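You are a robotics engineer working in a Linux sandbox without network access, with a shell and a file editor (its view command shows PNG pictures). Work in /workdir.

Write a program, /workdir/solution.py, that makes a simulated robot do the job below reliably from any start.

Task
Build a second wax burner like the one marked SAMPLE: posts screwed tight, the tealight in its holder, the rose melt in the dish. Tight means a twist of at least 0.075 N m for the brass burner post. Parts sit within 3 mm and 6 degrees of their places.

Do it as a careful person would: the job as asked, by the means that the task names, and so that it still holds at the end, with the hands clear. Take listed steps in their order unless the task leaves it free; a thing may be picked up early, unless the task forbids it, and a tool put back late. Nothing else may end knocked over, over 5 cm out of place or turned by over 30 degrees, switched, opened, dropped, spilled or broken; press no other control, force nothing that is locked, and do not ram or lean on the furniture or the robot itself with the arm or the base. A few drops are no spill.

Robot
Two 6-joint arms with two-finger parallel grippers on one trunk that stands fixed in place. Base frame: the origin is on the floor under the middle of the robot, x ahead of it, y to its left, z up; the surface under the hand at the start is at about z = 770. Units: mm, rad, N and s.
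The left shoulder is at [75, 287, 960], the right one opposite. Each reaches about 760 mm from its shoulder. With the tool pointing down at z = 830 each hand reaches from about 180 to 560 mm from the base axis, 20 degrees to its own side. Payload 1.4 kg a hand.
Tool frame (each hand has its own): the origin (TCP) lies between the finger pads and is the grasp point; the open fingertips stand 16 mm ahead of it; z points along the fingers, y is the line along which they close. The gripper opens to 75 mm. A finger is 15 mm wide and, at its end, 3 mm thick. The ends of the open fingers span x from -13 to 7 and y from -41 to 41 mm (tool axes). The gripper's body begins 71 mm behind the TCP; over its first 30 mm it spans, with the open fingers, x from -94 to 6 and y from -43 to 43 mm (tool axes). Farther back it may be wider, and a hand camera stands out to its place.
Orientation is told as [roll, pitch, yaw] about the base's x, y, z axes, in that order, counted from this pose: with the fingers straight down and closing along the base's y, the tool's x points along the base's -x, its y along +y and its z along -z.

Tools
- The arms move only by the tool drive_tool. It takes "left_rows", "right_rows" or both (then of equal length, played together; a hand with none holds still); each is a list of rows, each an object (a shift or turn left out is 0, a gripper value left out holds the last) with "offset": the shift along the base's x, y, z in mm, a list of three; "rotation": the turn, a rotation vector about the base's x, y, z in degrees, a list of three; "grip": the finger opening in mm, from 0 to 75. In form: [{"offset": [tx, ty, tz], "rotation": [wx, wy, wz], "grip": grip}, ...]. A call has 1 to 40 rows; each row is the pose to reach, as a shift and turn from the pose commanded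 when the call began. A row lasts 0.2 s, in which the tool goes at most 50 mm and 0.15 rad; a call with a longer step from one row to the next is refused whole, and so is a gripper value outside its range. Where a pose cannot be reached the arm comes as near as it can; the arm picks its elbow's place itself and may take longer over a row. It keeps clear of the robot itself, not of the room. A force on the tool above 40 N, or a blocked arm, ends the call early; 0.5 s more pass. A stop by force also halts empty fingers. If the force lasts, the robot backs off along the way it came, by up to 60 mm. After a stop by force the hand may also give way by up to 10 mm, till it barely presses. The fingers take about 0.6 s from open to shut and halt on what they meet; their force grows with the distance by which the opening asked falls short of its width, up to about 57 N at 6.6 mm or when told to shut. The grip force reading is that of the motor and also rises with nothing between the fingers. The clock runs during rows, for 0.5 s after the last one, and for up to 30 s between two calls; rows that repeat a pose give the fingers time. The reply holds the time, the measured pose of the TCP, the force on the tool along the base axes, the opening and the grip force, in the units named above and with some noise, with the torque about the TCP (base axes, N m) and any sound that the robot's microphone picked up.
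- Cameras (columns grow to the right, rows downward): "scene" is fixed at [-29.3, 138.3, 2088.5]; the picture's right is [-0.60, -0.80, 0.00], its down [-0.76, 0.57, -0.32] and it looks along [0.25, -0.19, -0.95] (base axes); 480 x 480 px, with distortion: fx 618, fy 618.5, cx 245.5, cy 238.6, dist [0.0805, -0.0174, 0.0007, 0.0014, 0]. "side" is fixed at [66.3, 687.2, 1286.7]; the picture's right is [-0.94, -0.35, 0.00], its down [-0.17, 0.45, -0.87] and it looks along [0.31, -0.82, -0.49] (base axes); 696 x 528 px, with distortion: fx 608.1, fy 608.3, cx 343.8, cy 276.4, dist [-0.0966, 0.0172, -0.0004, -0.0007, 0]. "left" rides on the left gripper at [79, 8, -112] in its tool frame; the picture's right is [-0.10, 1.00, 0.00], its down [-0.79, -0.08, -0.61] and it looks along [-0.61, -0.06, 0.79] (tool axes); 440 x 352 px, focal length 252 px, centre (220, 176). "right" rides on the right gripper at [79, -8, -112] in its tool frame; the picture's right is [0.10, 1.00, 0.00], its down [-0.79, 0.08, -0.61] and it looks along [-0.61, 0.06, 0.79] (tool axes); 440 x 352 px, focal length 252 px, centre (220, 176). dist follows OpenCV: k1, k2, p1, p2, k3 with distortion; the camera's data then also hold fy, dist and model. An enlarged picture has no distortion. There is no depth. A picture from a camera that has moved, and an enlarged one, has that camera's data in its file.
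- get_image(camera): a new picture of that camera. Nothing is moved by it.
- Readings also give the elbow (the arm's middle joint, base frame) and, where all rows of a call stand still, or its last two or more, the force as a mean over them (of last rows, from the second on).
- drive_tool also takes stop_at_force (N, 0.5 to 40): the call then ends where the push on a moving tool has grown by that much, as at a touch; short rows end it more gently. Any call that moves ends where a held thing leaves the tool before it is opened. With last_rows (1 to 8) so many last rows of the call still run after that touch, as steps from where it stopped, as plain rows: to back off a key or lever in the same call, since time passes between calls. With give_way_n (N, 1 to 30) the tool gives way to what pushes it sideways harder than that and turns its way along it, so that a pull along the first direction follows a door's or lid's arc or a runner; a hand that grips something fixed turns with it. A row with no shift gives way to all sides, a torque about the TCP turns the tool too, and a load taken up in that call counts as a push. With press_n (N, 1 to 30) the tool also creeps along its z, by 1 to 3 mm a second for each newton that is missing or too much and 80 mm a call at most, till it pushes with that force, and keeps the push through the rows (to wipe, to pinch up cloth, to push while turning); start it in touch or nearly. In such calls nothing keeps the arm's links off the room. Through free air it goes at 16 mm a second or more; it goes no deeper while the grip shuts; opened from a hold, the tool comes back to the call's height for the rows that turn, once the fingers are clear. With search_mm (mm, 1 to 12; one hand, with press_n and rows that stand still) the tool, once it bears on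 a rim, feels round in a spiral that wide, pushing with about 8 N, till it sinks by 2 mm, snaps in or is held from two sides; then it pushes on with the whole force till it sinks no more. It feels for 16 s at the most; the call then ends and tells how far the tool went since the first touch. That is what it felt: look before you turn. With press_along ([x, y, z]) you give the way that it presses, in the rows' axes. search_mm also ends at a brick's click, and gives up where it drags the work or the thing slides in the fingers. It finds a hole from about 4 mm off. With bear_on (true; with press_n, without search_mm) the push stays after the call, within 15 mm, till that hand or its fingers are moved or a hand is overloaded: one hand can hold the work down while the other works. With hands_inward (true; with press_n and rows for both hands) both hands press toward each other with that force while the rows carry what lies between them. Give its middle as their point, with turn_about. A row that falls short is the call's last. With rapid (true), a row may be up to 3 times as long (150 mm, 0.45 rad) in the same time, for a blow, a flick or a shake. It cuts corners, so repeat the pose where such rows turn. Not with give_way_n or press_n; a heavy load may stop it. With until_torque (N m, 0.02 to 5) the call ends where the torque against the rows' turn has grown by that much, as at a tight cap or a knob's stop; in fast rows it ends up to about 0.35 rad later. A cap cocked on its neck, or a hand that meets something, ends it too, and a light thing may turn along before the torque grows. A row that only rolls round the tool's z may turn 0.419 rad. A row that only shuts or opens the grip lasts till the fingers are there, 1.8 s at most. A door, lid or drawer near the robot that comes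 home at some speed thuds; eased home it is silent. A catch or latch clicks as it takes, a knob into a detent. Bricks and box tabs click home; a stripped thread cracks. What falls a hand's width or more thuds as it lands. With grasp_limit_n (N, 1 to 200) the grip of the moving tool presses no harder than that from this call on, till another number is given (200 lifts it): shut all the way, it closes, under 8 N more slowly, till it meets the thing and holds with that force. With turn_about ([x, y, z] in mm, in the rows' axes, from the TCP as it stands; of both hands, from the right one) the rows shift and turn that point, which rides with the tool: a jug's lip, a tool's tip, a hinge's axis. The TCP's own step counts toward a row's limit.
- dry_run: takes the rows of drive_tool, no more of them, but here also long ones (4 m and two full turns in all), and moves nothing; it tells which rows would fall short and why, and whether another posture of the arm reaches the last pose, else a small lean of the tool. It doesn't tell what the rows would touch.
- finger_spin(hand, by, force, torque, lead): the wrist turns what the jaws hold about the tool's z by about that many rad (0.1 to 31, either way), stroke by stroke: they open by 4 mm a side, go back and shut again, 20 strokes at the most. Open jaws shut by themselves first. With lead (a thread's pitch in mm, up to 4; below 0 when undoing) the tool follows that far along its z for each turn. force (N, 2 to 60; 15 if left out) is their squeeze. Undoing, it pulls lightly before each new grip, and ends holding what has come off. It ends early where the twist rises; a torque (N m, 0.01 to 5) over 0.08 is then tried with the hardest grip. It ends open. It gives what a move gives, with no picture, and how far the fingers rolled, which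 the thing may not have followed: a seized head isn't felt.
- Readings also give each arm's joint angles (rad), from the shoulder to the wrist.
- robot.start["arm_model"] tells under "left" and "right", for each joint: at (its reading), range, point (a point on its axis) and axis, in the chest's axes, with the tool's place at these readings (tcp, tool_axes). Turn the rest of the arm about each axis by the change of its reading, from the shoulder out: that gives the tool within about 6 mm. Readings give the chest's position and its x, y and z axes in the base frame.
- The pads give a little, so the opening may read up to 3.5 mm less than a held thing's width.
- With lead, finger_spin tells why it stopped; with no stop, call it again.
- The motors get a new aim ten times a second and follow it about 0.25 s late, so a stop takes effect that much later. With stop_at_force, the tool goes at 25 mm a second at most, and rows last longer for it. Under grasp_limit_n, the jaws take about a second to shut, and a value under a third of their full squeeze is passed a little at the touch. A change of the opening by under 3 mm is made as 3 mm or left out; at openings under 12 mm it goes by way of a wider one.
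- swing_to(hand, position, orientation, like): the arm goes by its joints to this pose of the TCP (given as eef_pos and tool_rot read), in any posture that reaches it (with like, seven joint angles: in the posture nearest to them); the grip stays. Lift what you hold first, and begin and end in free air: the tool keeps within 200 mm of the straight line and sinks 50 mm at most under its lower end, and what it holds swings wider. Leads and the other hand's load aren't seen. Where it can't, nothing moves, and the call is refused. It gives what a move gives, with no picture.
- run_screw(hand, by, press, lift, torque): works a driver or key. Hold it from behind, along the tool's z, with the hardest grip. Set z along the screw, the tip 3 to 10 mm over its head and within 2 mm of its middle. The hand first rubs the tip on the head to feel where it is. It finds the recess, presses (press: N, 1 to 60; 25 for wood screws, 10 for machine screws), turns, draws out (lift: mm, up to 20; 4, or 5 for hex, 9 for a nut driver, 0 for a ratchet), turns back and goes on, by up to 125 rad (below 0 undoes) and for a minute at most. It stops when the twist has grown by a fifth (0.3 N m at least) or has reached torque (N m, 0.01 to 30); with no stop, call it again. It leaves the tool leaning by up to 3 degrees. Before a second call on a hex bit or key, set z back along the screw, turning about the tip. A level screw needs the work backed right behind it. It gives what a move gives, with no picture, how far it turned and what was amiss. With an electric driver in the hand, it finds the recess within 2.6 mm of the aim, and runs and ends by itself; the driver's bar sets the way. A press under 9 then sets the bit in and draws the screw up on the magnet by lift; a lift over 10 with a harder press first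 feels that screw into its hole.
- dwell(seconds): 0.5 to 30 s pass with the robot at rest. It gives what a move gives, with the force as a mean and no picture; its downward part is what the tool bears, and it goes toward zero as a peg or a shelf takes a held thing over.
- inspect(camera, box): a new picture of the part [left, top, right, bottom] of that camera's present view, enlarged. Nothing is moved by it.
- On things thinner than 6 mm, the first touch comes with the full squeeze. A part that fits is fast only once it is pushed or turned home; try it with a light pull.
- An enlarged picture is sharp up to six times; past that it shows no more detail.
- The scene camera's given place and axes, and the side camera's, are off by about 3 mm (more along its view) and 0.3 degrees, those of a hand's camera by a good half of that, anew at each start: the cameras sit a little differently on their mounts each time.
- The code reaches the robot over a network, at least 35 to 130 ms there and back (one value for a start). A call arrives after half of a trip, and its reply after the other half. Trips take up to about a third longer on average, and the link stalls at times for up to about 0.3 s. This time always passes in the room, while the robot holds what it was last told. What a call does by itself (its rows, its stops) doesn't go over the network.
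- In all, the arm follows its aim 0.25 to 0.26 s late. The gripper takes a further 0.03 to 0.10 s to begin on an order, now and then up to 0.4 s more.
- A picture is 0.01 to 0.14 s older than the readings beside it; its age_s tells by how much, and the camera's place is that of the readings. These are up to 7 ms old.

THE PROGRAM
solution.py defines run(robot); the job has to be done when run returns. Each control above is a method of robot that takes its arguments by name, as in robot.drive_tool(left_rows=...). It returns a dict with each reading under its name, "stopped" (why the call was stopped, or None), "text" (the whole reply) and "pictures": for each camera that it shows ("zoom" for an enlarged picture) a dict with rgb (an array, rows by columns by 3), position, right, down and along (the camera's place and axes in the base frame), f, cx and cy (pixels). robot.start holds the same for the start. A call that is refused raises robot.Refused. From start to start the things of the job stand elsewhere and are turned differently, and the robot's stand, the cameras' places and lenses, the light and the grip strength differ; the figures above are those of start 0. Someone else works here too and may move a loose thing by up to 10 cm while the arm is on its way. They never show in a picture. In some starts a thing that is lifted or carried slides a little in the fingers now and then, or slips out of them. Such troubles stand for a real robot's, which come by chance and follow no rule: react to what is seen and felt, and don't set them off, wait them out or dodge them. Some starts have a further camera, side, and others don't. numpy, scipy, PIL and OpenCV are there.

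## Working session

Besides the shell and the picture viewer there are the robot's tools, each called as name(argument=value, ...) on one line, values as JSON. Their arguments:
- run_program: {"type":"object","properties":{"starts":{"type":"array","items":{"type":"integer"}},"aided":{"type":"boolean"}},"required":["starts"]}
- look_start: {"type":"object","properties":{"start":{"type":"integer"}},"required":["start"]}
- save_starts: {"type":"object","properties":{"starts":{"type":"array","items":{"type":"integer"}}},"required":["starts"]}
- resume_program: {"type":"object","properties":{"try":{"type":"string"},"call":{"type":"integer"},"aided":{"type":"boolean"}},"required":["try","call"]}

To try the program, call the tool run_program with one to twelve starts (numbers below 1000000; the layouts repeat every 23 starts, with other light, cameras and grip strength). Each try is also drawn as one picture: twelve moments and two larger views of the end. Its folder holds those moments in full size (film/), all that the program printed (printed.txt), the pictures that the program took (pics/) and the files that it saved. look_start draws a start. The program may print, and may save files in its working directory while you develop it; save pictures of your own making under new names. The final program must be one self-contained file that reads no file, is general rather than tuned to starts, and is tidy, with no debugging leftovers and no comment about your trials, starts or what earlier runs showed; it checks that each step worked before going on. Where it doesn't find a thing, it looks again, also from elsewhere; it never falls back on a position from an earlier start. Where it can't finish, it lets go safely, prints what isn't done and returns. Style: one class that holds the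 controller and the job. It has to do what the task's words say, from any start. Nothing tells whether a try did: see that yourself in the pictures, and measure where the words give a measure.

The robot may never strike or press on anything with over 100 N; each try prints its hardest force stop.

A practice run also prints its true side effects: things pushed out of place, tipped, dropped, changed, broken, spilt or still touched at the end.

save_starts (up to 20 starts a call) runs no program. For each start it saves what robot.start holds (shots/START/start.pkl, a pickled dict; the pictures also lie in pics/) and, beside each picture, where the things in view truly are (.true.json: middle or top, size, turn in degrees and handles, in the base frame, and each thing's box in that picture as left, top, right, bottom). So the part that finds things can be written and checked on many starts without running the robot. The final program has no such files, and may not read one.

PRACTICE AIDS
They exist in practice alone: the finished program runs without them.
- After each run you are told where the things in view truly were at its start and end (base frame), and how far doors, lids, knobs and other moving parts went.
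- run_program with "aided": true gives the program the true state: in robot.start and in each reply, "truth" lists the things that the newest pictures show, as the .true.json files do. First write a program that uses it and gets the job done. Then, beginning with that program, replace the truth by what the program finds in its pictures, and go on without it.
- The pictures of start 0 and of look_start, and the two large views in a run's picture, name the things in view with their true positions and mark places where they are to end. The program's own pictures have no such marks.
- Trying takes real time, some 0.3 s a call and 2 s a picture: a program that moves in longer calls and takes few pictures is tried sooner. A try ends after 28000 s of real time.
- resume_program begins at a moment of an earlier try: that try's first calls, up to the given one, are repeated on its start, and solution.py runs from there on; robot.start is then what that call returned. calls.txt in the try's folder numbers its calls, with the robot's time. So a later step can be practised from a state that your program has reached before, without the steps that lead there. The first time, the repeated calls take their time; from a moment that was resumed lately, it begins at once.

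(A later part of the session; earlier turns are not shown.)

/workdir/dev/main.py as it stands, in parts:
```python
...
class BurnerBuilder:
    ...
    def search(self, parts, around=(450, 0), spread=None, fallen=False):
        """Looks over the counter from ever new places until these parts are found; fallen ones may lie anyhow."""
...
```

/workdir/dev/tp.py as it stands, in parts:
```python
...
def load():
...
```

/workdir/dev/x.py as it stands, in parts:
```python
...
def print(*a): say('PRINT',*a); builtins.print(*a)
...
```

View /workdir/runs/050_start1108/film.png

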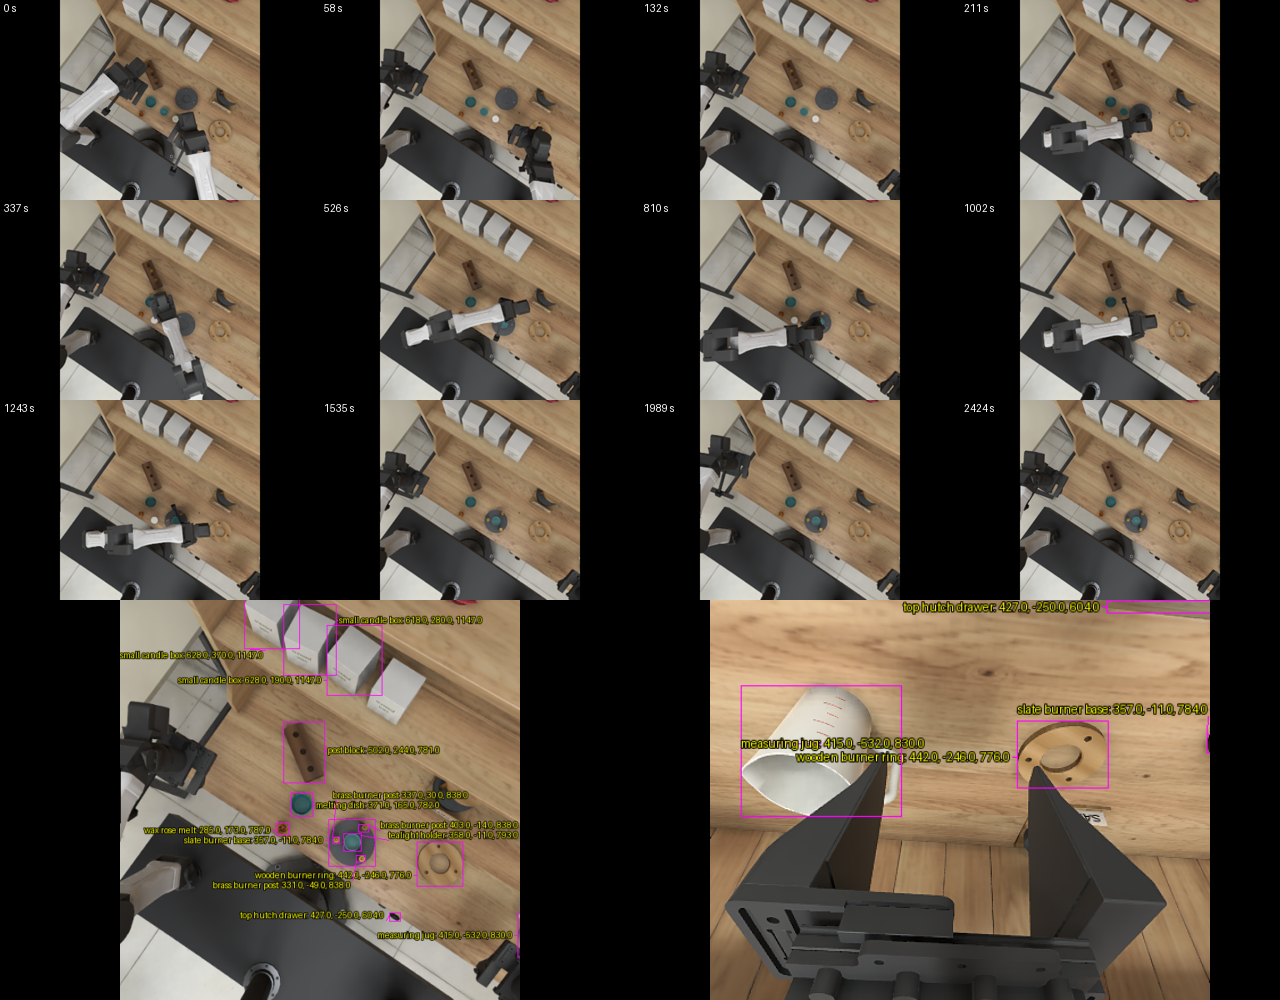

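```bash
cd /workdir/dev; cat spy.py 2>/dev/null | head -70; cat mk; python3 - <<'E'
import pickle,numpy as np
np.set_printoptions(precision=1,suppress=True,linewidth=170)
M=pickle.load(open('/workdir/runs/050_start1108/moves.pkl','rb'))
print(type(M),len(M)); 
for m in M:
    if isinstance(m,dict) and 688<=m.get('call',0)<=696: print({k:(v if k!='rows' else len(v)) for k,v in m.items()})
print(M[0])
E
```

```text
#!/bin/bash
# mk [hook]: builds solution.py from src, with an optional development hook appended
cd /workdir; cat src/[a-z]_*.py > dev/main.py
if [ -n "$1" ]; then cat dev/main.py dev/hook.py $([ "$1" != hook ] && echo dev/$1.py) > solution.py; else cp dev/main.py solution.py; fi
python3 -m py_compile solution.py && wc -l solution.py
<class 'list'> 815
(3, {'right_rows': [{'offset': [-3.022238701078095e-05, -2.9675067708012648e-05, -5.097777534501802e-05], 'rotation': [-1.5930685035990713e-05, 1.6454888406670738e-05, -1.6992150099465988e-10]}, {'offset': [0.5150357148539797, -27.93440297023001, -1.2132025342025372], 'rotation': [-0.03701558218831704, -1.2553748880530868, -0.011540489100894146]}, {'offset': [1.0345556838245784, -55.87308329227183, -2.380922694549099], 'rotation': [-0.06950894844242825, -2.509934024837304, -0.02285908019800837]}, {'offset': [1.55888976894704, -83.8174454776208, -3.507039927738333], 'rotation': [-0.09681612227251883, -3.763963583712151, -0.03407672068709946]}, {'offset': [2.087931209175167, -111.76942542715031, -4.595249970866803], 'rotation': [-0.11817633284631839, -5.018129723465079, -0.04528898535730609]}, {'offset': [2.6207687791415992, -139.73142059450285, -5.649434673774522], 'rotation': [-0.13293639860110612, -6.273520783729441, -0.056538916830832266]}, {'offset': [3.155302154584774, -167.7059379517722, -6.673732040427012],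 'rotation': [-0.14081240489930405, -7.531656836063236, -0.06778363315735242]}, {'offset': [3.688008985660929, -195.69488027401545, -7.672342505531333], 'rotation': [-0.14220216669471775, -8.794377597688255, -0.07887060672354006]}, {'offset': [4.214184574315652, -223.69854824759253, -8.649054128941088], 'rotation': [-0.13845019226131222, -10.063548136114576, -0.08954703355133727]}, {'offset': [4.728897458167864, -251.71478385793696, -9.606557764824402], 'rotation': [-0.13189963102649213, -11.340600611005804, -0.09951655863269993]}, {'offset': [5.228465921046677, -279.73891236139207, -10.545774963184499], 'rotation': [-0.12559266445779652, -12.62606736099097, -0.10852502798536308]}, {'offset': [5.711707408105326, -307.76482253621487, -11.465518878557873], 'rotation': [-0.12265597297368429, -13.919348162628694, -0.11642561763696506]}, {'offset': [6.180181450626492, -335.7867151166347, -12.362703984771315], 'rotation': [-0.12562674652669784, -15.218862676360505, -0.12318425613082301]}, {'offset': [6.180181450626492, -335.7867151166347, -12.362703984771315], 'rotation': [-0.12562674652669784, -15.218862676360505, -0.12318425613082301]}]}, {'stopped': None, 'text': "clock: 4.0\nleft_eef_pos: [312.0, 241.4, 991.6]\nleft_tool_rot: [-0.003, 0.002, 0.002]\nleft_force: [0.8, 0.1, -0.2]\nleft_wrist_torque: [0.01, -0.05, -0.06]\nleft_opening: 75.0\nleft_finger_force: 0.1\nleft_joint angles: [0.194, 0.115, 0.0, 1.658, 1.37, 1.567, 0.195]\nleft_elbow: [108.9, 289.9, 1222.0]\nright_eef_pos: [270.9, -402.8, 976.9]\nright_tool_rot: [0.0, -0.255, -0.005]\nright_force: [-0.3, 0.5, -1.8]\nright_wrist_torque: [0.0, 0.01, -0.01]\nright_opening: 75.0\nright_finger_force: 0.1\nright_joint angles: [-0.45, -0.206, 0.0, 2.007, 1.11, 1.463, -0.435]\nright_elbow: [29.0, -285.3, 1218.0]\nright joints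 allow a turn about the tool's z of: [2.793, -1.571]\nchest position: [-0.1, -0.2, 960.1]\nchest axes: [[1.0, 0.0, 0.0], [0.0, 1.0, 0.0], [0.0, 0.0, 1.0]]", 'clock': 4.0, 'left_eef_pos': [312.0, 241.4, 991.6], 'left_tool_rot': [-0.003, 0.002, 0.002], 'left_force': [0.8, 0.1, -0.2], 'left_wrist_torque': [0.01, -0.05, -0.06], 'left_opening': 75.0, 'left_finger_force': 0.1, 'left_joint angles': [0.194, 0.115, 0.0, 1.658, 1.37, 1.567, 0.195], 'left_elbow': [108.9, 289.9, 1222.0], 'right_eef_pos': [270.9, -402.8, 976.9], 'right_tool_rot': [0.0, -0.255, -0.005], 'right_force': [-0.3, 0.5, -1.8], 'right_wrist_torque': [0.0, 0.01, -0.01], 'right_opening': 75.0, 'right_finger_force': 0.1, 'right_joint angles': [-0.45, -0.206, 0.0, 2.007, 1.11, 1.463, -0.435], 'right_elbow': [29.0, -285.3, 1218.0], "right joints allow a turn about the tool's z of": [2.793, -1.571], 'chest position': [-0.1, -0.2, 960.1], 'chest axes': [[1.0, 0.0, 0.0], [0.0, 1.0, 0.0], [0.0, 0.0, 1.0]], 'truth': [{'name': 'slate burner base', 'centre': [497.0, 5.0, 784.0], 'size': [128.0, 128.0, 29.0], 'yaw': 65.0, 'tilt': 0, 'foot_top_z': [770.0, 799.0]}, {'name': 'tealight holder', 'centre': [367.0, 73.0, 777.0], 'size': [48.0, 48.0, 14.0], 'yaw': 89.0, 'tilt': 0, 'foot_top_z': [770.0, 784.0]}, {'name': 'tealight', 'centre': [367.0, -3.0, 778.0], 'size': [38.0, 38.0, 17.0], 'yaw': 142.0, 'tilt': 0, 'foot_top_z': [770.0, 787.0]}, {'name': 'wooden burner ring', 'centre': [442.0, -246.0, 776.0], 'size': [120.0, 120.0, 11.0], 'yaw': 65.0, 'tilt': 0, 'foot_top_z': [770.0, 781.0]}, {'name': 'melting dish', 'centre': [371.0, 165.0, 782.0], 'size': [63.0, 61.0, 24.0], 'yaw': -179.0, 'tilt': 0, 'foot_top_z': [770.0, 794.0]}, {'name': 'wax rose melt', 'centre': [285.0, 173.0, 787.0], 'size': [33.0, 32.0, 34.0], 'yaw': -94.0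, 'tilt': 0, 'foot_top_z': [770.0, 804.0]}, {'name': 'brass burner post', 'centre': [541.0, 291.0, 824.0], 'size': [16.0, 16.0, 96.0], 'yaw': -123.0, 'tilt': 0, 'foot_top_z': [776.0, 872.0]}, {'name': 'brass burner post', 'centre': [511.0, 245.0, 824.0], 'size': [16.0, 16.0, 96.0], 'yaw': -123.0, 'tilt': 0, 'foot_top_z': [776.0, 872.0]}, {'name': 'brass burner post', 'centre': [481.0, 199.0, 824.0], 'size': [16.0, 16.0, 96.0], 'yaw': -123.0, 'tilt': 0, 'foot_top_z': [776.0, 872.0]}, {'name': 'measuring jug', 'centre': [415.0, -532.0, 830.0], 'size': [151.0, 99.0, 120.0], 'yaw': 70.0, 'tilt': 0, 'foot_top_z': [770.0, 890.0], 'handles': [[438.0, -469.0, 840.0]]}, {'name': 'post block', 'centre': [511.0, 245.0, 781.0], 'size': [170.0, 60.0, 22.0], 'yaw': -123.0, 'tilt': 0, 'foot_top_z': [770.0, 792.0]}, {'name': 'small candle box', 'centre': [618.0, 280.0, 1147.0], 'size': [70.0, 70.0, 80.0], 'yaw': -85.0, 'tilt': 0, 'foot_top_z': [1107.0, 1187.0]}, {'name': 'small candle box', 'centre': [628.0, 190.0, 1147.0], 'size': [70.0, 70.0, 80.0], 'yaw': -95.0, 'tilt': 0, 'foot_top_z': [1107.0, 1187.0]}, {'name': 'small candle box', 'centre': [628.0, 370.0, 1147.0], 'size': [70.0, 70.0, 80.0], 'yaw': -90.0, 'tilt': 0, 'foot_top_z': [1107.0, 1187.0]}, {'name': 'small candle box', 'centre': [618.0, 90.0, 1147.0], 'size': [70.0, 70.0, 80.0], 'yaw': -92.0, 'tilt': 0, 'foot_top_z': [1107.0, 1187.0]}, {'name': 'six-petal silicone mould', 'centre': [628.0, -350.0, 1119.0], 'size': [72.0, 72.0, 24.0], 'yaw': 90.0, 'tilt': 0, 'foot_top_z': [1107.0, 1131.0]}]})
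```

```bash
cd /workdir/dev; cat > /tmp/slips.py <<'E'
import pickle,numpy as np,glob,re
np.set_printoptions(precision=0,suppress=True,linewidth=170)
for d in sorted(glob.glob('/workdir/runs/0[345]*_start*')):
    try: M=pickle.load(open(d+'/moves.pkl','rb'))
    except Exception: continue
    for i,(c,k,r) in enumerate(M):
        if r.get('stopped') and 'left the tool' in r['stopped']:
            arm='left' if 'left_rows' in k else 'right'; rows=k[arm+'_rows']; n=int(re.search(r'row (\d+)',r['stopped']).group(1))
            p0=np.array(M[i-1][2][arm+'_eef_pos']); 
            # calls since the grip
            g=max(x for x in range(i) if any('grip' in q for q in M[x][1].get(arm+'_rows',[])))
            print(d.split('/')[-1],c,arm,'row',n,'/',len(rows),'from',p0,'at',np.array(r[arm+'_eef_pos']),'to',p0+rows[-1]['offset'],'open',M[i-1][2][arm+'_opening'],'since grip %.1fs'%(r['clock']-M[g][2]['clock']),'lim',M[g][1].get('grasp_limit_n'), 'grip z',M[g][2][arm+'_eef_pos'][2])
E
python3 /tmp/slips.py
```

```text
033_start241 923 right row 4 / 4 from [323. -26. 938.] at [335.  -9. 953.] to [336.  -5. 954.] open 24.0 since grip 8.6s lim 6 grip z 901.8
033_start244 97 right row 5 / 15 from [438. -70. 813.] at [408. -26. 852.] to [311. 112. 828.] open 46.3 since grip 6.9s lim 25 grip z 796.7
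033_start244 291 left row 10 / 16 from [310. 105. 811.] at [326. -34. 855.] to [ 333. -136.  855.] open 46.4 since grip 7.4s lim 25 grip z 797.3
036_start271 707 right row 4 / 22 from [ 402. -183.  805.] at [ 379. -177.  847.] to [352.  -2. 932.] open 32.7 since grip 5.8s lim 25 grip z 787.0
036_start272 697 right row 7 / 24 from [ 431. -245.  811.] at [ 388. -179.  837.] to [342.  23. 933.] open 37.0 since grip 7.5s lim 6 grip z 794.9
037_start260 85 right row 6 / 18 from [353.  29. 935.] at [356. -43. 970.] to [ 376. -200.  836.] open 29.8 since grip 6.6s lim 6 grip z 918.2
038_start276 194 right row 9 / 18 from [556.  -8. 854.] at [471. -56. 881.] to [ 391. -102.  874.] open 13.9 since grip 6.7s lim 57 grip z 829.4
042_start1017 174 right row 7 / 34 from [ 515. -400.  811.] at [ 495. -332.  836.] to [386. -45. 851.] open 46.4 since grip 6.5s lim 25 grip z 794.3
050_start1108 695 right row 15 / 17 from [293. 100. 818.] at [332.  12. 946.] to [357.  -5. 929.] open 36.9 since grip 8.4s lim 6 grip z 797.1
050_start1112 804 right row 9 / 22 from [557. -78. 815.] at [472. -25. 890.] to [357. 124. 943.] open 61.9 since grip 7.9s lim 18 grip z 795.8
050_start1125 94 right row 8 / 18 from [351. -66. 818.] at [ 411. -147.  829.] to [ 374. -260.  828.] open 61.2 since grip 6.2s lim 18 grip z 798.0
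```

```bash
cd /workdir; dev/lg runs/050_start1113 | sed 's/array//g' | awk '/install tealight/{p=1} p' | cut -c1-190 | head -120
```

```text
665 1391s install tealight
665 1391s set_aside tealight seat:holder 
665 1391s pick tealight seat:[ 457.28 -226.67]
 . 668 r tealight Mz 0.01 0.66 0.66 1.00 [ 0.6 -0.6 -0. ] 0.0
 ~ 671 z813 [ 0.1 0.3 -0.9] [-0.7, 0.6, 0]
 . 672 r tealight Mz -0.03 0.69 0.69 1.00 [-0.7 -0.2 -0.5] -0.0
 ~ 673 z793 [-0. 0.7 -0.2] [0.3, -1.1, -1.2]
 plan right [ 555. -113. 793. 31. 53. -0.] [ 0. 0. 48.] 28 
 clasp 674 tealight 37.0
 h 678 tealight [15.6 0. 21.5] ax [-0.86 -0. -0.52] m0.95 lean 5.9 [-1.7 -2. -2.3] open 37.0
678 1410s put right seat:[ 457.28 -226.67]
678 !!! put Trouble(the tealight cannot be put down as it is held)
678 1410s install tealight
678 1410s put right seat:[ 497.28 -194.67]
 ~ 684 z829 [0.3 0.2 0.1] [0.2, 0.9, 0]
 h 685 tealight [15.5 0. 21.5] ax [-0.85 -0. -0.52] m0.60 lean 89.9 [-1.4 -0.4 0. ] open 37.0
 ~ 686 z829 [ 0.2 -0.7 -0.5] [1.1, 0.5, 0.4]
 ~ 688 z807 [-0.2 0.1 0.6] [-0.3, -0.4, 0.4]
 h 689 tealight [15.5 0. 21.5] ax [-0.85 -0. -0.52] m0.57 lean 90.0 [-0.9 -0.5 -0.4] open 37.0
 ~ 693 z807 [-0.4 0. -0.1] [2.5, 2.7, -1.2]
 ~ 696 z806 [1.2 0.8 2.3] [0.5, 0.6, -0.4]
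 ~ 698 z801 [-0.5 0.4 -0.3] [-0.3, -0.5, -0.3]
 lower 698 True [-0.5 0.4 1.8] drop 0.0 [-0.3, -0.5, -0.3]
 ~ 702 z803 [ 1.2 -0.2 0.9] [-0.3, 0, -0.3]
703 1449s set_aside tealight seat:holder 
703 1449s pick tealight seat:[ 477.28 -206.67]
 . 706 r tealight Mz -0.02 0.59 0.59 1.00 [0.9 0. 0.4] -89.8
 ~ 710 z812 [ 0.2 0.2 -1. ] [8.3, 6.1, -1.8]
 . 711 r tealight Mz -0.01 0.59 0.59 1.00 [3. 1.6 1. ] -89.6
 ~ 714 z796 [-0.3 0.3 -1. ] [-1.3, -0.8, 0.6]
 plan right [ 496. -173. 795. 84. -36. -12.] [ -4. -35. 38.] 25 
 clasp 715 tealight 37.5
 h 719 tealight [ 9. 0.3 16.9] ax [-0.82 0. -0.57] m0.80 lean 92.3 [-1.4 1.7 0.6] open 37.5
719 1468s put right seat:[ 477.28 -206.67]
 ~ 721 z817 [ 1. -0.1 -0.7] [-0.9, 0.4, 0.4]
 h 722 tealight [11.1 0.2 16.5] ax [-0.87 -0. -0.49] m0.77 lean 5.0 [-2.4 -1. -4.3] open 37.5
 ~ 728 z818 [-0.1 0.4 -0.3] [0.4, -0.3, -0.4]
 ~ 734 z796 [0.8 0.2 1.1] [0.2, -0.8, 1.5]
 h 735 tealight [13.2 0.1 17.7] ax [-0.9 -0.01 -0.44] m0.73 lean 3.0 [-2.5 0.5 -8.3] open 37.5
 STOP 738 stopped in row 4 (right hand): the force on the tool passed its limit at 42 N (the readings are from after the [-0.15, 0.51, -0.1] [-0.6, 0.6, 2.3]
738 !!! go Trouble(the right arm was stopped: stopped in row 4 (right hand): the force on the tool passed its limit at 42 N (the readings are from after the stop); the commanded pose is now 
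738 1495s let_go right
742 1500s search 
 . 748 l tealight Mz -0.01 0.82 0.82 0.51 [-0.6 -0.4 -0. ] 0.0
 . 749 l tealight Mz -0.01 0.86 0.86 0.51 [-0.7 -0.3 0. ] 0.0
749 1510s spot_fallen tealight
 fallen 755 (([ 478.5, -206.1, 770.7]), ([0.01, 0. , 1. ]), ([-0.5, 0.9, 0.7]))
 . 758 l tealight Mz 0.04 0.61 0.61 0.64 [-1.9 -0.9 -0.1] 0.0
758 1531s install tealight
758 1531s pick tealight seat:holder
 . 762 r tealight Mz -0.04 0.65 0.65 1.00 [ 0.7 -0.9 -0. ] 0.0
 ~ 766 z802 [-0.5 -0.1 -0.7] [-0.4, -0.3, -0.1]
 . 767 r tealight Mz 0.0 0.69 0.69 1.00 [0.5 0.2 0. ] 0.0
 ~ 769 z797 [ 0.1 -0.1 1. ] [-1.5, -0.9, -0.1]
 plan right [ 480. -207. 798. 90. 2. -0.] [ 0. -60. 14.] 18 
 clasp 770 tealight 37.0
 h 774 tealight [ 1. -0. 26.] ax [-0.06 -0. -1. ] m0.78 lean 1.1 [-0.2 -1. 1.5] open 37.0
774 1556s put right seat:holder
 ~ 777 z930 [ 0. 0.7 -1. ] [-0.4, -0.1, 0.2]
 . 778 r base Mz -0.02 0.65 0.65 0.73 [ 1.4 -0.2 0.9] -48.1
 h 779 tealight [ 1. 0.1 26.1] ax [-0.06 -0. -1. ] m0.88 lean 0.2 [-0.2 -0.5 1.5] open 37.0
 ~ 784 z930 [ 0.3 0.3 -0.5] [-1.2, -0.2, -0.1]
 ~ 786 z868 [ 0.1 -0.5 -0.8] [1, 1, -0.3]
 . 787 r base Mz -0.01 0.68 0.68 0.80 [1.6 0.3 0.8] -48.0
 h 788 tealight [ 1. -0. 26.] ax [-0.06 -0. -1. ] m1.00 lean 0.2 [-0.3 -0.8 0.7] open 37.0
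 ~ 790 z867 [ 0.2 -0.2 0.7] [-1.8, -1.3, -0.5]
 ~ 791 z834 [0.4 1. 1. ] [1.8, -0.2, 0.8]
 . 792 r base Mz 0.04 0.61 0.66 0.77 [0.9 1.4 0.5] -47.9
 h 793 tealight [ 1. -0. 25.9] ax [-0.06 -0. -1. ] m0.96 lean 0.2 [-0.9 0.3 0.3] open 37.0
 ~ 797 z834 [-0.3 0.1 -1. ] [1.3, 1.5, -1.6]
 ~ 800 z826 [-1.1 -0.6 -2. ] [1.4, 1.8, -1.7]
 ~ 804 z821 [ 0.3 -0.2 -0.5] [-0.6, -0.4, -0.2]
 lower 804 True [ 0.3 -0.3 3.9] drop 2.4 [-0.6, -0.4, -0.2]
 ~ 807 z823 [-0.8 -0.9 -1.1] [-0.5, 0.6, 0]
 . 809 r base Mz 0.0 0.69 0.69 0.94 [0.9 0.8 0.7] -47.9
 s 810 tealight (([-0.2, 1.4, 1.8]), 1.7) [-0.1 0.6 1.9]
 sits tealight True
810 1605s install ring
810 1605s pick ring seat:base
 . 812 r ring Mz -0.03 0.84 0.84 0.92 [-1.2 -1.1 -1.4] 47.4
 ~ 814 z807 [ 0.2 -0. 0.5] [0.6, -0.2, 0.6]
 . 815 r ring Mz 0.04 0.75 0.75 0.88 [-0.3 0.5 -1.6] 47.6
 ~ 817 z788 [ 0.1 0.5 -0.6] [0.3, 0, 0.7]
 plan right [ 420. -398. 787. -22. 0. -0.] [ 0. 0. 48.] 31 
 clasp 818 ring 33.0
 h 822 ring [-1.7 43.1 18.4] ax [-0. -0. -1.] m0.62 lean 0.6 [ 0.1 0.5 -1. ] open 33.0
822 1624s put right seat:base
 ~ 825 z932 [-0.7 0.1 -0.7] [-0.9, -0.4, -0.3]
 . 826 r base Mz 0.03 0.65 0.73 0.38 [-0.9 1.2 1. ] -47.7
 h 827 ring [-1.8 43.1 18.6] ax [-0.01 -0. -1. ] m0.66 lean 0.4 [-1.8 0.9 -0.1] open 32.8
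 ~ 836 z932 [0.2 0.1 0.4] [-1.2, -1.3, -1.9]
 ~ 840 z912 [ 0.3 0.5 -2. ] [0.9, 0.2, -0.8]
 . 841 r base Mz -0.05 0.50 0.70 0.33 [-0.1 0.5 0.9] -47.9
 h 842 ring [-1.8 43.1 18.7] ax [-0.01 0. -1. ] m0.72 lean 0.4 [-0.3 0.8 -0.1] open 32.8
 ~ 844 z912 [-0.6 -0.4 0.2] [0.5, 1.3, -1.6]
 ~ 846 z909 [-0.3 -0.6 -0.1] [0.9, 1.2, -0.5]
 . 848 r base Mz -0.01 0.46 0.68 0.30 [-0. 0.7 0.7] -47.8
 press 848 miss [-0.2 0.1] off [-0.4 -0. 0.3] m0.73 true [ 0. 0. 881.]
 lower 848 True [-0.9 -0.3 -0.1] drop 0.0 [0.1, -0.1, 1.2]
 ~ 851 z898 [-0.5 0.5 0.6] [-1.5, -0.5, 0.9]
 . 853 r base Mz 0.01 0.65 0.67 0.92 [ 0.3 -0.6 0.5] -48.1
 s 854 ring (([ 0.3, -0. , -0.1]), 0.5) [ 0.2 -0.6 -0.5]
 sits ring True
854 1673s install dish
854 1673s pick dish seat:ring
 . 857 l dish Mz -0.02 0.87 0.87 1.00 [-1.3 -0.8 0.1] -0.0
 ~ 862 z819 [-0.5 -0.4 0.3] [1.4, -0.3, -0.4]
 . 863 l dish Mz -0.01 0.87 0.87 1.00 [-1.3 -0.9 0.1] -0.0
 ~ 868 z800 [-0.4 0.4 -0.6] [-1.6, -0.1, 0.4]
 plan left [448. 57. 800. -30. 20. -0.] [ 0. 0. 48.] 32 
 clasp 869 dish 62.0
 h 873 dish [ 7.4 0. 30. ] ax [-0.33 -0. -0.94] m0.74 lean 0.3 [ 0.4 -1.3 0.3] open 62.0
873 1701s put left seat:ring
 ~ 877 z945 [0.1 0.2 0.3] [1.2, -3.1, -0.8]
 . 878 l ring Mz 0.02 0.69 0.69 0.63 [-1. 0.4 0.6] -48.1
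 h 879 dish [ 7.4 -0.1 30.1] ax [-0.34 0. -0.94] m0.72 lean 0.1 [ 0.2 0.5 -0.2] open 62.0
 ~ 891 z946 [0.4 1.5 3. ] [-1.6, 1.7, -1.5]
 ~ 894 z922 [-0.1 0.5 -1.9] [0.5, -1.3, -0.6]
 . 895 l ring Mz 0.01 0.69 0.69 0.70 [-0.4 0.3 0.4] -48.0
 h 896 dish [ 7.4 -0.1 30.2] ax [-0.34 0. -0.94] m0.71 lean 0.2 [ 0.9 -0.2 -0.3] open 62.0
```

```bash
cd /workdir; for k in holder tealight ring dish; do echo "-- $k"; for r in runs/04[2-9]_* runs/050_*; do dev/lg $r | sed 's/array//g' | grep -A1 -E "^ s [0-9]+ $k" | paste - - | grep -E " s [0-9]+ $k" | sed "s|^|${r#runs/} |" | sed 's/[(),]//g; s/_start/ /; s/sits [a-z]*//' ; done; done 2>/dev/null | awk '{printf "%s", $0; if (NR%2==0) print ""; else printf " | "}' | sed -E 's/ +/ /g; s/(holder|tealight|ring|dish) //g' | cut -c1-200
```

```text
-- | 042 1002 s 349 [-0.1 -0.4 0.1] 0.2 [ 0. -0.1 0.3]	 True
042 1003 s 290 [-0.6 -0.4 -0. ] 0.3 [-0.5 1.2 0.7]	 True | 042 1014 s 209 [-0.6 0.6 -0. ] 0.3 [2.5 1.1 1.5]	 True
042 1016 s 237 [0. 0.1 0. ] 0.3 [0.6 0. 0.5]	 True | 042 1017 s 229 [-0.8 0.4 1.2] 0.1 [-0.7 -0.3 1.7]	 True
042 1021 s 168 [-0.7 -1. 1.2] 0.4 [-1.2 -0.3 1.3]	 True | 042 1029 s 225 [ 0.2 0.2 -0.1] 0.3 [0.1 0.2 1.2]	 True
042 1058 s 179 [ 0.6 -0.3 -0. ] 0.2 [-0.2 -0.1 0.6]	 True | 042 1059 s 171 [-0.2 -0.4 0. ] 0.1 [-0.6 -1.1 0.6]	 True
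042 288 s 201 [-0.6 -0.2 -0.1] 0.3 [-0.2 0.7 1.2]	 True | 050 1105 s 185 [-0.8 -0.3 1.1] 0.8 [-0.6 0.7 1.9]	 True
050 1106 s 211 [-0.2 0.1 -0. ] 0.3 [1.1 0.5 1.1]	 True | 050 1108 s 234 [ 0.2 0.7 -0.3] 0.2 [-0.4 -0.6 0.6]	 True
050 1109 s 179 [ 0.1 0.8 -0.1] 0.4 [-0.3 0. 0.7]	 True | 050 1111 s 204 [0.4 0.3 0.2] 0.2 [-0.3 0. 0.6]	 True
050 1112 s 166 [-1.2 -0.4 1.2] 0.4 [-0.6 -0.6 1.9]	 True | 050 1113 s 186 [0.1 0.1 0.1] 0.1 [ 0.4 -0.5 0.4]	 True
050 1114 s 179 [ 0.1 -0.2 2.1] 4.3 [-0.9 0.4 1.1]	 False | 050 1114 --	 s 191 [ 0.4 -1.3 2.2] 4.3 [-0.8 0.6 0.2]
050 1114 s 235 [ 0.1 -0.2 0.1] 0.1 [-0.6 -0.1 0.6]	 True | 050 1115 s 332 [-0. 0.4 0. ] 0.4 [1.1 0.2 0.5]	 True
050 1116 s 198 [-0.8 0.2 0. ] 0.3 [0.7 0.3 1.2]	 True | 050 1117 s 356 [-0. -0.1 0. ] 0.2 [0.1 0.3 0.7]	 True
050 1125 s 256 [-0. -0. 0.] 0.2 [ 1.3 -0.1 0.6]	 True | -- tealight
042 1002 s 932 [-0.1 0.6 1.7] 1.0 [0.2 0.3 2.2]	 True | 042 1003 s 823 [-0.4 -0.5 1.7] 1.8 [-0.8 0.8 2.3]	 True
042 1016 s 853 [-0.8 0.4 1.5] 1.8 [0.1 0.5 2.2]	 True | 042 1017 s 826 [-1.2 -0.6 1.6] 2.4 [0.9 0. 1.5]	 True
042 1029 s 731 [-0.4 -1.2 1.6] 0.9 [-1.4 0.3 2.6]	 True | 042 1058 s 705 [-0.3 -0.3 0.1] 0.8 [-1.5 0.2 0.8]	 True
042 288 s 682 [ 1.1 -0.3 1.7] 1.3 [-0. 0. 2.4]	 True | 050 1105 s 714 [-0.3 -0.6 1.6] 1.0 [-0.8 -0.7 2.2]	 True
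050 1106 s 735 [-0.5 -0.4 0. ] 1.5 [ 0.8 -1.2 0.6]	 True | 050 1109 s 710 [ 0.1 -0.4 0.1] 1.1 [0.9 0.3 0.4]	 True
050 1111 s 754 [-0.5 -0.8 0. ] 1.0 [0.9 0.7 1.2]	 True | 050 1112 s 720 [-0.2 1.9 1.8] 0.9 [1.6 1. 2.7]	 False
050 1112 --	 s 732 [-0.8 1.2 1.7] 1.5 [-0.6 1.3 2.5] | 050 1113 s 810 [-0.2 1.4 1.8] 1.7 [-0.1 0.6 1.9]	 True
050 1114 s 764 [-0. 0.5 1.7] 1.2 [-0.2 -0.1 2.2]	 True | 050 1115 s 814 [-0.1 -0.8 1.6] 1.9 [-1.9 -0.1 2.1]	 True
050 1116 s 714 [ 0.1 -0.3 0.1] 1.1 [1.5 0.1 0.9]	 True | 050 1117 s 925 [-0.3 -1.7 1.6] 1.0 [0.2 0.7 2. ]	 True
050 1125 s 801 [ 1.3 -0. 1.7] 1.4 [0.9 0.4 2.2]	 True | -- ring
042 1002 s 967 [ 0. -0.1 0.1] 0.0 [0.2 0.7 0. ]	 True | 042 1003 s 862 [-0. 0.1 -0. ] 0.2 [-0. 0.5 -0.1]	 True
042 1016 s 888 [-0. -0. 0.1] 0.1 [ 0.2 0.4 -0.4]	 True | 042 1017 s 865 [-0.1 -0.1 0.2] 0.2 [-0. 0.6 -0.6]	 True
042 1029 s 792 [ 0. -0.4 0.6] 0.4 [0.2 0.1 0.3]	 True | 042 1058 s 747 [-0. 0.1 -0.1] 0.4 [-0.4 -0.6 -0.3]	 True
042 288 s 722 [-0.1 -0. 0.1] 0.1 [-0.3 -0.2 0. ]	 True | 050 1105 s 757 [-0.1 0. 0. ] 0.0 [ 1.7 -1.6 0.1]	 True
050 1106 s 771 [ 0.1 -0.1 0.2] 0.0 [ 0.3 -0.6 1. ]	 True | 050 1109 s 742 [-0.4 1. 0.3] 0.4 [-0.3 0.1 -0.4]	 True
050 1111 s 794 [-0.3 -0.1 0.1] 0.3 [0.9 0.1 0.1]	 True | 050 1112 s 778 [ 0.2 0. -0.1] 0.1 [0.6 0.2 0.1]	 True
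050 1113 s 854 [ 0.3 -0. -0.1] 0.5 [ 0.2 -0.6 -0.5]	 True | 050 1114 s 802 [ 0.7 0.1 -0.1] 0.2 [-0.8 0.4 -0.1]	 True
050 1115 s 845 [ 0.3 -0.2 0.2] 0.1 [-1. 0.9 0.1]	 True | 050 1116 s 849 [0. 0. 0.1] 0.1 [ 0.7 -0.2 -0.5]	 True
050 1117 s 969 [ 0. -0. 0.] 0.2 [-0.2 -0.2 -0.4]	 True | 050 1125 s 836 [-0.6 -0.3 -0.2] 0.2 [ 0.5 0.2 -0. ]	 True
-- | 042 1002 s 1003 [-0. 0.2 0.1] 0.1 [-0.1 0.3 0.3]	 True
042 1003 s 899 [-0.5 1. 0.1] 0.1 [ 0.5 -0.9 0.1]	 True | 042 1016 s 928 [ 0.5 -0.5 0. ] 0.2 [-0.1 0.7 0.5]	 True
042 1017 s 909 [ 0.6 -0.7 -0.3] 0.2 [-0.5 0.5 0.7]	 True | 042 1029 s 831 [ 0.8 0.3 -0. ] 0.4 [0. 0.7 0.7]	 True
042 1058 s 789 [-0.3 -0.2 0. ] 0.5 [-1.1 1.7 0.3]	 True | 042 288 s 769 [-0.4 -0.2 0.1] 0.2 [-2.1 0.5 -0.1]	 True
050 1105 s 796 [-0.7 0.6 0.1] 0.1 [ 0. -0.6 0.3]	 True | 050 1106 s 815 [ 0.4 -0.5 -0.2] 0.2 [0.8 1.7 0.6]	 True
050 1109 s 786 [ 0.7 -0.7 -0.7] 0.2 [-1.7 1.7 0.6]	 True | 050 1111 s 832 [-0.4 -1.4 -0. ] 0.1 [0.3 0.9 0.4]	 True
050 1112 s 854 [-0.8 1.2 -0.1] 0.2 [0.8 1.7 0.4]	 True | 050 1113 s 917 [-0.5 -0.4 0.1] 0.9 [-1.4 0.6 0.1]	 True
050 1114 s 845 [0.8 0.5 0.2] 0.2 [-1.5 -0.2 0.1]	 True | 050 1115 s 881 [-0.4 -0.9 -0.1] 0.3 [-0.5 1.8 0.2]	 True
050 1116 s 886 [0.6 1. 0. ] 0.2 [-0.2 1.6 0.1]	 True | 050 1117 s 1006 [-0.5 -0. -0.3] 0.6 [-0.2 -0.7 0.6]	 True
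050 1125 s 874 [-0.5 -0.1 -0.2] 0.6 [ 0.3 -1.1 0.3]	 True | 
```

```bash
cd /workdir; sed -n 140,438p src/b_vision.py
```

```text
    for one, other in np.array(lines, float):
        length = np.linalg.norm(other - one)
        points.append(np.linspace(one, other, int(np.clip(length / 2.5, 5, 40))))
        ways.append(np.tile((other - one) / length, (len(points[-1]), 1)))
    points, ways = np.vstack(points), np.vstack(ways)
    if model.ragged:
        rays = (points - eye) @ np.linalg.svd([eye])[2].T
        outer = np.sort(cv2.convexHull(np.float32(rays[:, 1:] / rays[:, :1]) * 100, returnPoints=False).ravel())
        return points[outer], ways[outer]
    return points, ways


def hidden(points, eye, things):
    """Which points lie behind one of the things, each a shape and its pose."""
    result = np.zeros(points.shape[:-1], bool)
    for model, frame in things:
        local = carry(inverse(frame), points)
        ray = carry(inverse(frame), eye) - local
        rise = np.where(np.abs(ray[..., 2]) < 1e-6, 1e-6, ray[..., 2])
        for x, y, inner, outer, low, high in model.solids:
            ends = np.sort([(low + 0.15 - local[..., 2]) / rise, (high - 0.15 - local[..., 2]) / rise], 0).clip(0, 1)
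            start, way = local[..., :2] - [x, y], ray[..., :2]
            nearest = np.clip(-np.sum(start * way, -1) / np.sum(way * way, -1), *ends)
            spans = np.linalg.norm(start + np.stack([*ends, nearest])[..., None] * way, axis=-1)
            result |= (ends[1] > ends[0]) & (spans[2] < outer - 0.15) & (spans[:2].max(0) > inner + 0.15)
    return result


# ---------------------------------------------------------------- pictures

def project(view, points):
    """Array coordinates (column, row) of points given in the base frame."""
    local = carry(view.inward, points)
    return view.centre + view.focal * local[..., :2] / np.maximum(local[..., 2:], 1.0)


def sample(image, pixels):
    """An image's values at these array coordinates; zero outside."""
    count = pixels.size // 2
    rows = np.zeros((count // 1000 + 1, 1000, 2), np.float32)
    rows.reshape(-1, 2)[:count] = pixels.reshape(-1, 2)
    values = cv2.remap(image, rows, None, cv2.INTER_LINEAR)
    return values.reshape(rows.size // 2, -1)[:count].reshape(pixels.shape[:-1] + image.shape[2:])


def make_view(picture, camera, tool, opening):
    """A picture with its camera's pose, its tones, and the pixels that the fingers leave free."""
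    colours = cv2.GaussianBlur(picture['rgb'].astype(np.float32) / 255, (0, 0), 0.7)
    view = Record(lab=cv2.cvtColor(colours, cv2.COLOR_RGB2LAB), camera=camera, inward=inverse(camera),
                  focal=picture['f'], centre=np.array([picture['cx'], picture['cy']]) - 0.5,
                  free=np.zeros(colours.shape[:2], np.float32), tones={})
    view.free[2:-2, 2:-2] = 1
    pieces = [[(x, side * (opening / 2 + out), z + 1.5) for z, back, thick in pair for x in (8, back - 2)
               for out in (-1.5, thick + 3)] for side in (1, -1) for pair in zip(WEB, WEB[1:])]
    for piece in pieces + [list(product((8, -94), (-55, 55), (-54, -90)))]:
        cv2.fillConvexPoly(view.free, cv2.convexHull(project(view, carry(tool, piece)).astype(np.int32)), 0)
    view.logs = np.log(colours + 0.03) @ np.float32([[0.3, 1, 0], [0.5, -1, 1], [0.2, 0, -1]])
    return view


def without(view, things):
    """A copy of a view in which some things, each a shape and its pose, are blanked out."""
    view = Record(**{**vars(view), 'free': view.free.copy(), 'tones': {}})
    for model, frame in things:
        points = carry(frame, circles((model.radius + 2, 0), (model.radius + 2, model.height)))
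        if carry(view.inward, points)[:, 2].min() > 20:
            cv2.fillConvexPoly(view.free, cv2.convexHull(project(view, points).astype(np.int32)), 0)
    return view


def wood_tone(view, known):
    """The tone of the counter's wood: at first what most of the counter shows, later what is like the known tones."""
    if not known:
        pixels = project(view, grid(130, 350, 10) + [555, -50, TABLE])
        return np.median(sample(view.logs, pixels)[sample(view.free, pixels) > 0.99], 0)
    logs, tone = view.logs[view.free > 0], np.median(known, 0)
    woody = (np.abs(logs - tone) < [1, 0.1, 0.15]).all(1)
    return np.median(logs[woody], 0) if woody.any() else tone


def toned(view, tone):
    """How much each pixel has this tone, from 0 to 1."""
    if tone not in view.tones:
        mean, spread = np.float32(TONES[tone])
        view.tones[tone] = view.free / (1 + (np.sum(((view.logs - view.wood - mean) / spread) ** 2, -1) / 4) ** 3)
    return view.tones[tone]


def pixels_per_mm(view, frame):
    return view.focal / max(carry(view.inward, frame[:3, 3])[2], 50)


def silhouette(view, model, frame, crack):
    """The pixels that have a shape's tone, with glints and creases up to so many mm wide filled in."""
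    brush = cv2.getStructuringElement(cv2.MORPH_ELLIPSE, (2 * int(crack / 2 * pixels_per_mm(view, frame)) + 1,) * 2)
    blob = cv2.morphologyEx(np.uint8(toned(view, model.paint[0][0]) > 0.25), cv2.MORPH_CLOSE, brush)
    return binary_fill_holes(blob).astype(np.float32)


def contrasts(view, model, frame):
    """The image in which to look for a shape's edges."""
    if not model.ragged:
        return view.lab
    return cv2.GaussianBlur(np.dstack([20 * silhouette(view, model, frame, 4)] * 3), (0, 0), 1)


def edge_normals(view, points, ways):
    pixels = project(view, points)
    along = project(view, points + 0.1 * ways) - pixels
    return pixels, along[..., ::-1] * [1, -1] / (np.linalg.norm(along, axis=-1, keepdims=True) + 1e-9)


def paint_scores(view, model, frame, shifts, others=()):
    """For each shift of a shape, how well the picture's tones bear it out, from 0 to 1."""
    def share(tone, points, covers):
        """The share of the points in view that have the tone; a few unseen ones count against it."""
        points = carry(frame, points)
        points = points[~hidden(points, view.camera[:3, 3], covers)]
        if not len(points):
            return np.full(len(shifts), 0.5)
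        pixels = project(view, points + shifts[:, None])
        return sample(toned(view, tone), pixels).mean(1) / sample(view.free, pixels).mean(1).clip(0.6)

    score = np.mean([share(tone, points, [(model, frame), *others]) for tone, points in model.paint], 0)
    return score * (1 - share(model.paint[0][0], model.around, [(model, frame)])) ** 2 if len(model.around) else score


def edge_scores(view, model, frame, shifts, slack, others=()):
    """For each shift of a shape, how well the picture's edges bear it out, from 0 to 1."""
    eye = view.camera[:3, 3]
    points, ways = outline(model, carry(inverse(frame), eye))
    points, ways = carry(frame, points), ways @ frame[:3, :3].T
    shown = ~hidden(points, eye, [(model, frame)])
    points = points[shown] + shifts[:, None]
    pixels, normals = edge_normals(view, points, ways[shown])
    blur = max(0.6, slack * pixels_per_mm(view, frame))
    soft = cv2.GaussianBlur(contrasts(view, model, frame), (0, 0), blur)
    strength = np.linalg.norm(sample(soft, pixels + blur * normals) - sample(soft, pixels - blur * normals), axis=-1)
    shown = (sample(view.free, pixels) > 0.99) & ~hidden(points, eye, others)
    return np.mean(np.where(shown, strength / (strength + 8), 0.12), 1)


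def grid(half_x, half_y, step):
    xs, ys = (step * np.arange(-round(half / step), round(half / step) + 1) for half in (half_x, half_y))
    return np.array([(x, y, 0) for x in xs for y in ys], float)


def likely_poses(view, model, guesses, shifts, others=(), count=3):
    """The poses, among all shifts of all guesses, at which a shape is most likely; the best come first."""
    if not len(shifts):
        return []
    scores = np.array([paint_scores(view, model, guess, shifts, others) for guess in guesses])
    if model.paint[0][0] == 'pale':
        tops = shape(0, 0, rims=[rim for rim in model.rims if rim[:3] == (0, 0, 11)])
        scores = np.sqrt(scores) * 1.6 * np.array([edge_scores(view, tops, guess, shifts, 1.6, others) for guess in guesses])
    places = np.array([guess[:3, 3] + shifts for guess in guesses])
    result = []
    while len(result) < count and scores.max() > 0.3:
        which, shift = np.unravel_index(np.argmax(scores), scores.shape)
        result.append(pose(shifts[shift]) @ guesses[which])
        scores[np.linalg.norm(places - places[which, shift], axis=2) < max(15, model.radius / 2)] = 0
    return result


def slide(view, model, frame, shifts, others=()):
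    """The pose shifted to where the picture's edges and tones bear a shape out best."""
    scores = edge_scores(view, model, frame, shifts, 0.9, others) * (0.3 + paint_scores(view, model, frame, shifts, others))
    return pose(shifts[np.argmax(scores)]) @ frame


def turn_to_marks(view, marks, frame, others=()):
    """The pose turned so that its three marks (studs, posts or holes) lie where the picture shows them."""
    shifts = circle(46, 0, 360) @ frame[:3, :3].T
    total = sum(np.roll(paint_scores(view, mark, frame, shifts, others) / 2 if mark.paint else 0 * shifts[:, 0], -120 * i)
                + np.roll(edge_scores(view, mark, frame, shifts, 0.5, others), -120 * i) for i, mark in enumerate(marks))
    turns = np.arange(-60, 61)
    return frame @ upright(0, 0, 0, turns[np.argmax(total[turns] * (1 - np.abs(turns) / 2000))])


def fit(view, model, guess, spread, others=(), reach=2.5):
    """Moves a shape from its guessed pose onto the picture's edges.

    spread: how far the guess may be off along and about its own axes (mm, degrees).
    Gives the pose, the share of the edge points in view that match, and the share that is in view.
    """
    stiffness = np.diag(1 / np.r_[spread[:3], np.radians(spread[3:]), model.fuzz / max(model.radius, 1)] ** 2)
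    frame, swell, scale, eye = guess, 0.0, pixels_per_mm(view, guess), view.camera[:3, 3]
    image, least = contrasts(view, model, guess), max(1.5, (2.5 if model.ragged else 0.6) * scale)

    def placed(points, step):
        return carry(frame @ pose(step[:3], step[3:6]), points * (1 + (swell + step[6]) * np.array([1, 1, 0])))

    for width in np.geomspace(max(reach * scale, least), least, 6):
        points, ways = outline(model, carry(inverse(frame), eye))
        world = carry(frame, points)
        pixels, normals = edge_normals(view, placed(points, np.zeros(7)), ways @ frame[:3, :3].T)
        facing = ~hidden(world, eye, [(model, frame)])
        shown = facing & (sample(view.free, pixels) > 0.99) & ~hidden(world, eye, others)
        if shown.sum() < 10:
            return Record(pose=guess, match=0.0, shown=0.0, doubt=np.eye(6))
        points, normals = points[shown], normals[shown]
        found, trust = seek_edges(image, pixels[shown], normals, width)
        for noise in np.maximum(width / np.array([2, 3, 5, 7]), least / 5):
            misses = np.array([np.sum((project(view, placed(points, step)) - found) * normals, 1)
                               for step in 1e-4 * np.eye(8, 7, -1)])
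            slopes, miss = (misses[1:] - misses[0]) / 1e-4, misses[0]
            weighed = slopes * trust / (noise ** 2 + miss ** 2) / 4
            step = np.linalg.solve(weighed @ slopes.T + stiffness,
                                   -weighed @ miss - stiffness @ np.r_[twist(inverse(guess) @ frame), swell])
            frame, swell = frame @ pose(step[:3], step[3:6]), swell + step[6]
    stiffness[:6] /= 1000
    if model.foot:
        foot = fit(view, SHAPES[model.foot], frame, spread, others, 2)
        frame = foot.pose if foot.match > 0.6 and foot.shown > 0.5 else frame
    return Record(pose=frame, match=np.mean(trust * (np.abs(miss) < 0.45 * least)), shown=shown.sum() / facing.sum(),
                  doubt=np.linalg.inv(weighed @ slopes.T + stiffness)[:6, :6])


def seek_edges(image, pixels, normals, width):
    """For each point the best edge within so many pixels along its normal, and how far to trust it."""
    offsets, blur = np.linspace(-width, width, 25), max(0.7, width / 8)
    spots = pixels[:, None] + normals[:, None] * offsets[:, None]
    across, along = blur * normals[:, None], normals[:, None, ::-1] * [blur, -blur]
    change = sum(side * sample(image, spots + side * across + step * along) for side in (1, -1) for step in (-1.5, 0, 1.5))
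    profile = np.linalg.norm(change, axis=2) / 3
    middle = profile[:, 1:-1]
    merit = (middle >= profile[:, :-2]) * (middle > profile[:, 2:]) * middle / (middle + 8)
    best = np.argmax(merit * np.exp(-0.7 * (offsets[1:-1] / width) ** 2), 1)
    before, peak, after = (profile[np.arange(len(best)), best + i] for i in range(3))
    shift = offsets[best + 1] + width / 24 * ((before - after) / np.minimum(before - 2 * peak + after, -1e-6)).clip(-1, 1)
    return pixels + normals * shift[:, None], np.clip(peak / 5, 0, 1) ** 2 * (merit.max(1) > 0)


def examine(view, model, guesses, shifts, spread, others=(), marks=None):
    """Finds a shape in a view; gives the best fit with a score from 0 to 1, or None."""
    best = None
    for frame in likely_poses(view, model, guesses, shifts, others):
        ray = frame[:3, 3] - view.camera[:3, 3]
        depths = np.outer(np.arange(-(spread[2] // 5), spread[2] // 5 + 1), 10 * ray / np.linalg.norm(ray))
        frame = slide(view, model, frame, np.vstack([grid(12, 12, 1.5) + depth for depth in depths]), others)
        if marks:
            frame = fit(view, model, frame, [*spread[:5], 0.1], others, 2.5 + spread[3] / 2).pose
            frame = turn_to_marks(view, marks, frame, others)
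        seen = fit(view, model, frame, spread, others, 2.5 + (0 if marks else spread[5] / 2))
        seen.score = seen.match * painted(view, model, seen.pose, others) * min(1, seen.shown / 0.4)
        if best is None or seen.score > best.score:
            best = seen
    return best


def painted(view, model, frame, others):
    return min(1, paint_scores(view, model, frame, np.zeros((1, 3)), others)[0] / 0.45)


def right_way_round(sights, frame):
    """A post's pose, slid along its axis and turned end for end so as to match its silhouettes; it cannot stand on its tip."""
    model = SHAPES['post']
    ends = [end for end in (frame, frame @ pose((0, 0, model.height), (np.pi, 0, 0))) if lean_of(end) < 150]
    choices = [end @ pose((0, 0, shift)) for end in ends for shift in range(-24, 25)]
    scores = np.zeros(len(choices))
    for view, others in sights:
        eye = view.camera[:3, 3]
        across = np.cross(frame[:3, 2], frame[:3, 3] - eye)
        points = frame[:3, 3] + box(np.arange(-40, 136), np.arange(-7, 7.1), [0])[:, :2] @ [frame[:3, 2], across / np.linalg.norm(across)]
        pixels = project(view, points)
        brass = sample(silhouette(view, model, frame, 8), pixels)
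        votes = np.where((sample(view.free, pixels) > 0.99) & ~hidden(points, eye, others), brass - 0.5, 0)
        scores += [votes[hidden(2 * points - eye, eye, [(model, choice)])].sum() for choice in choices]
    return choices[np.argmax(scores)]


def place_freely(sights, model, middle, steepest):
    """The pose near a point, at any lean, that views from different sides bear out; None if there is none.

    sights: pairs of a view and the things that may hide the shape in it.
    """
    def refined(frame):
        for view, others in sights * 3:
            frame = fit(view, model, frame, (3, 3, 3, 5, 5, 0.01), others, 3).pose
        return frame

    def score(frame):
        return np.mean([fit(view, model, frame, (0.4, 0.4, 0.4, 0.5, 0.5, 0.01), others, 1).match
                        * painted(view, model, frame, others) for view, others in sights])

    step, shifts = np.degrees(8 / max(model.radius, model.height / 2)), box(*[np.arange(-9, 10, 3)] * 3)
    ranked = []
    for lean in np.linspace(0, steepest, int(steepest / step) + 2):
        for way in np.linspace(0, 360, int(360 * np.sin(np.radians(lean)) / step) + 1, endpoint=False):
            frame = pose(middle, np.radians(lean) * unit(way)) @ pose((0, 0, -model.height / 2))
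            scores = np.prod([0.3 + paint_scores(view, model, frame, shifts, others) for view, others in sights], 0)
            likely = shifts[np.argsort(-scores)[:len(shifts) if model.paint[0][0] == 'pale' else 40]]
            scores = np.prod([edge_scores(view, model, frame, likely, 1.8) for view, _ in sights], 0) * -np.sort(-scores)[:len(likely)]
            ranked.append((scores.max(), pose(likely[np.argmax(scores)]) @ frame))
    best = max((refined(frame) for _, frame in sorted(ranked, key=lambda pair: -pair[0])[:8]), key=score)
    if model is SHAPES['post']:
        best = refined(right_way_round(sights, best))
    return best if score(best) > 0.45 else None
```

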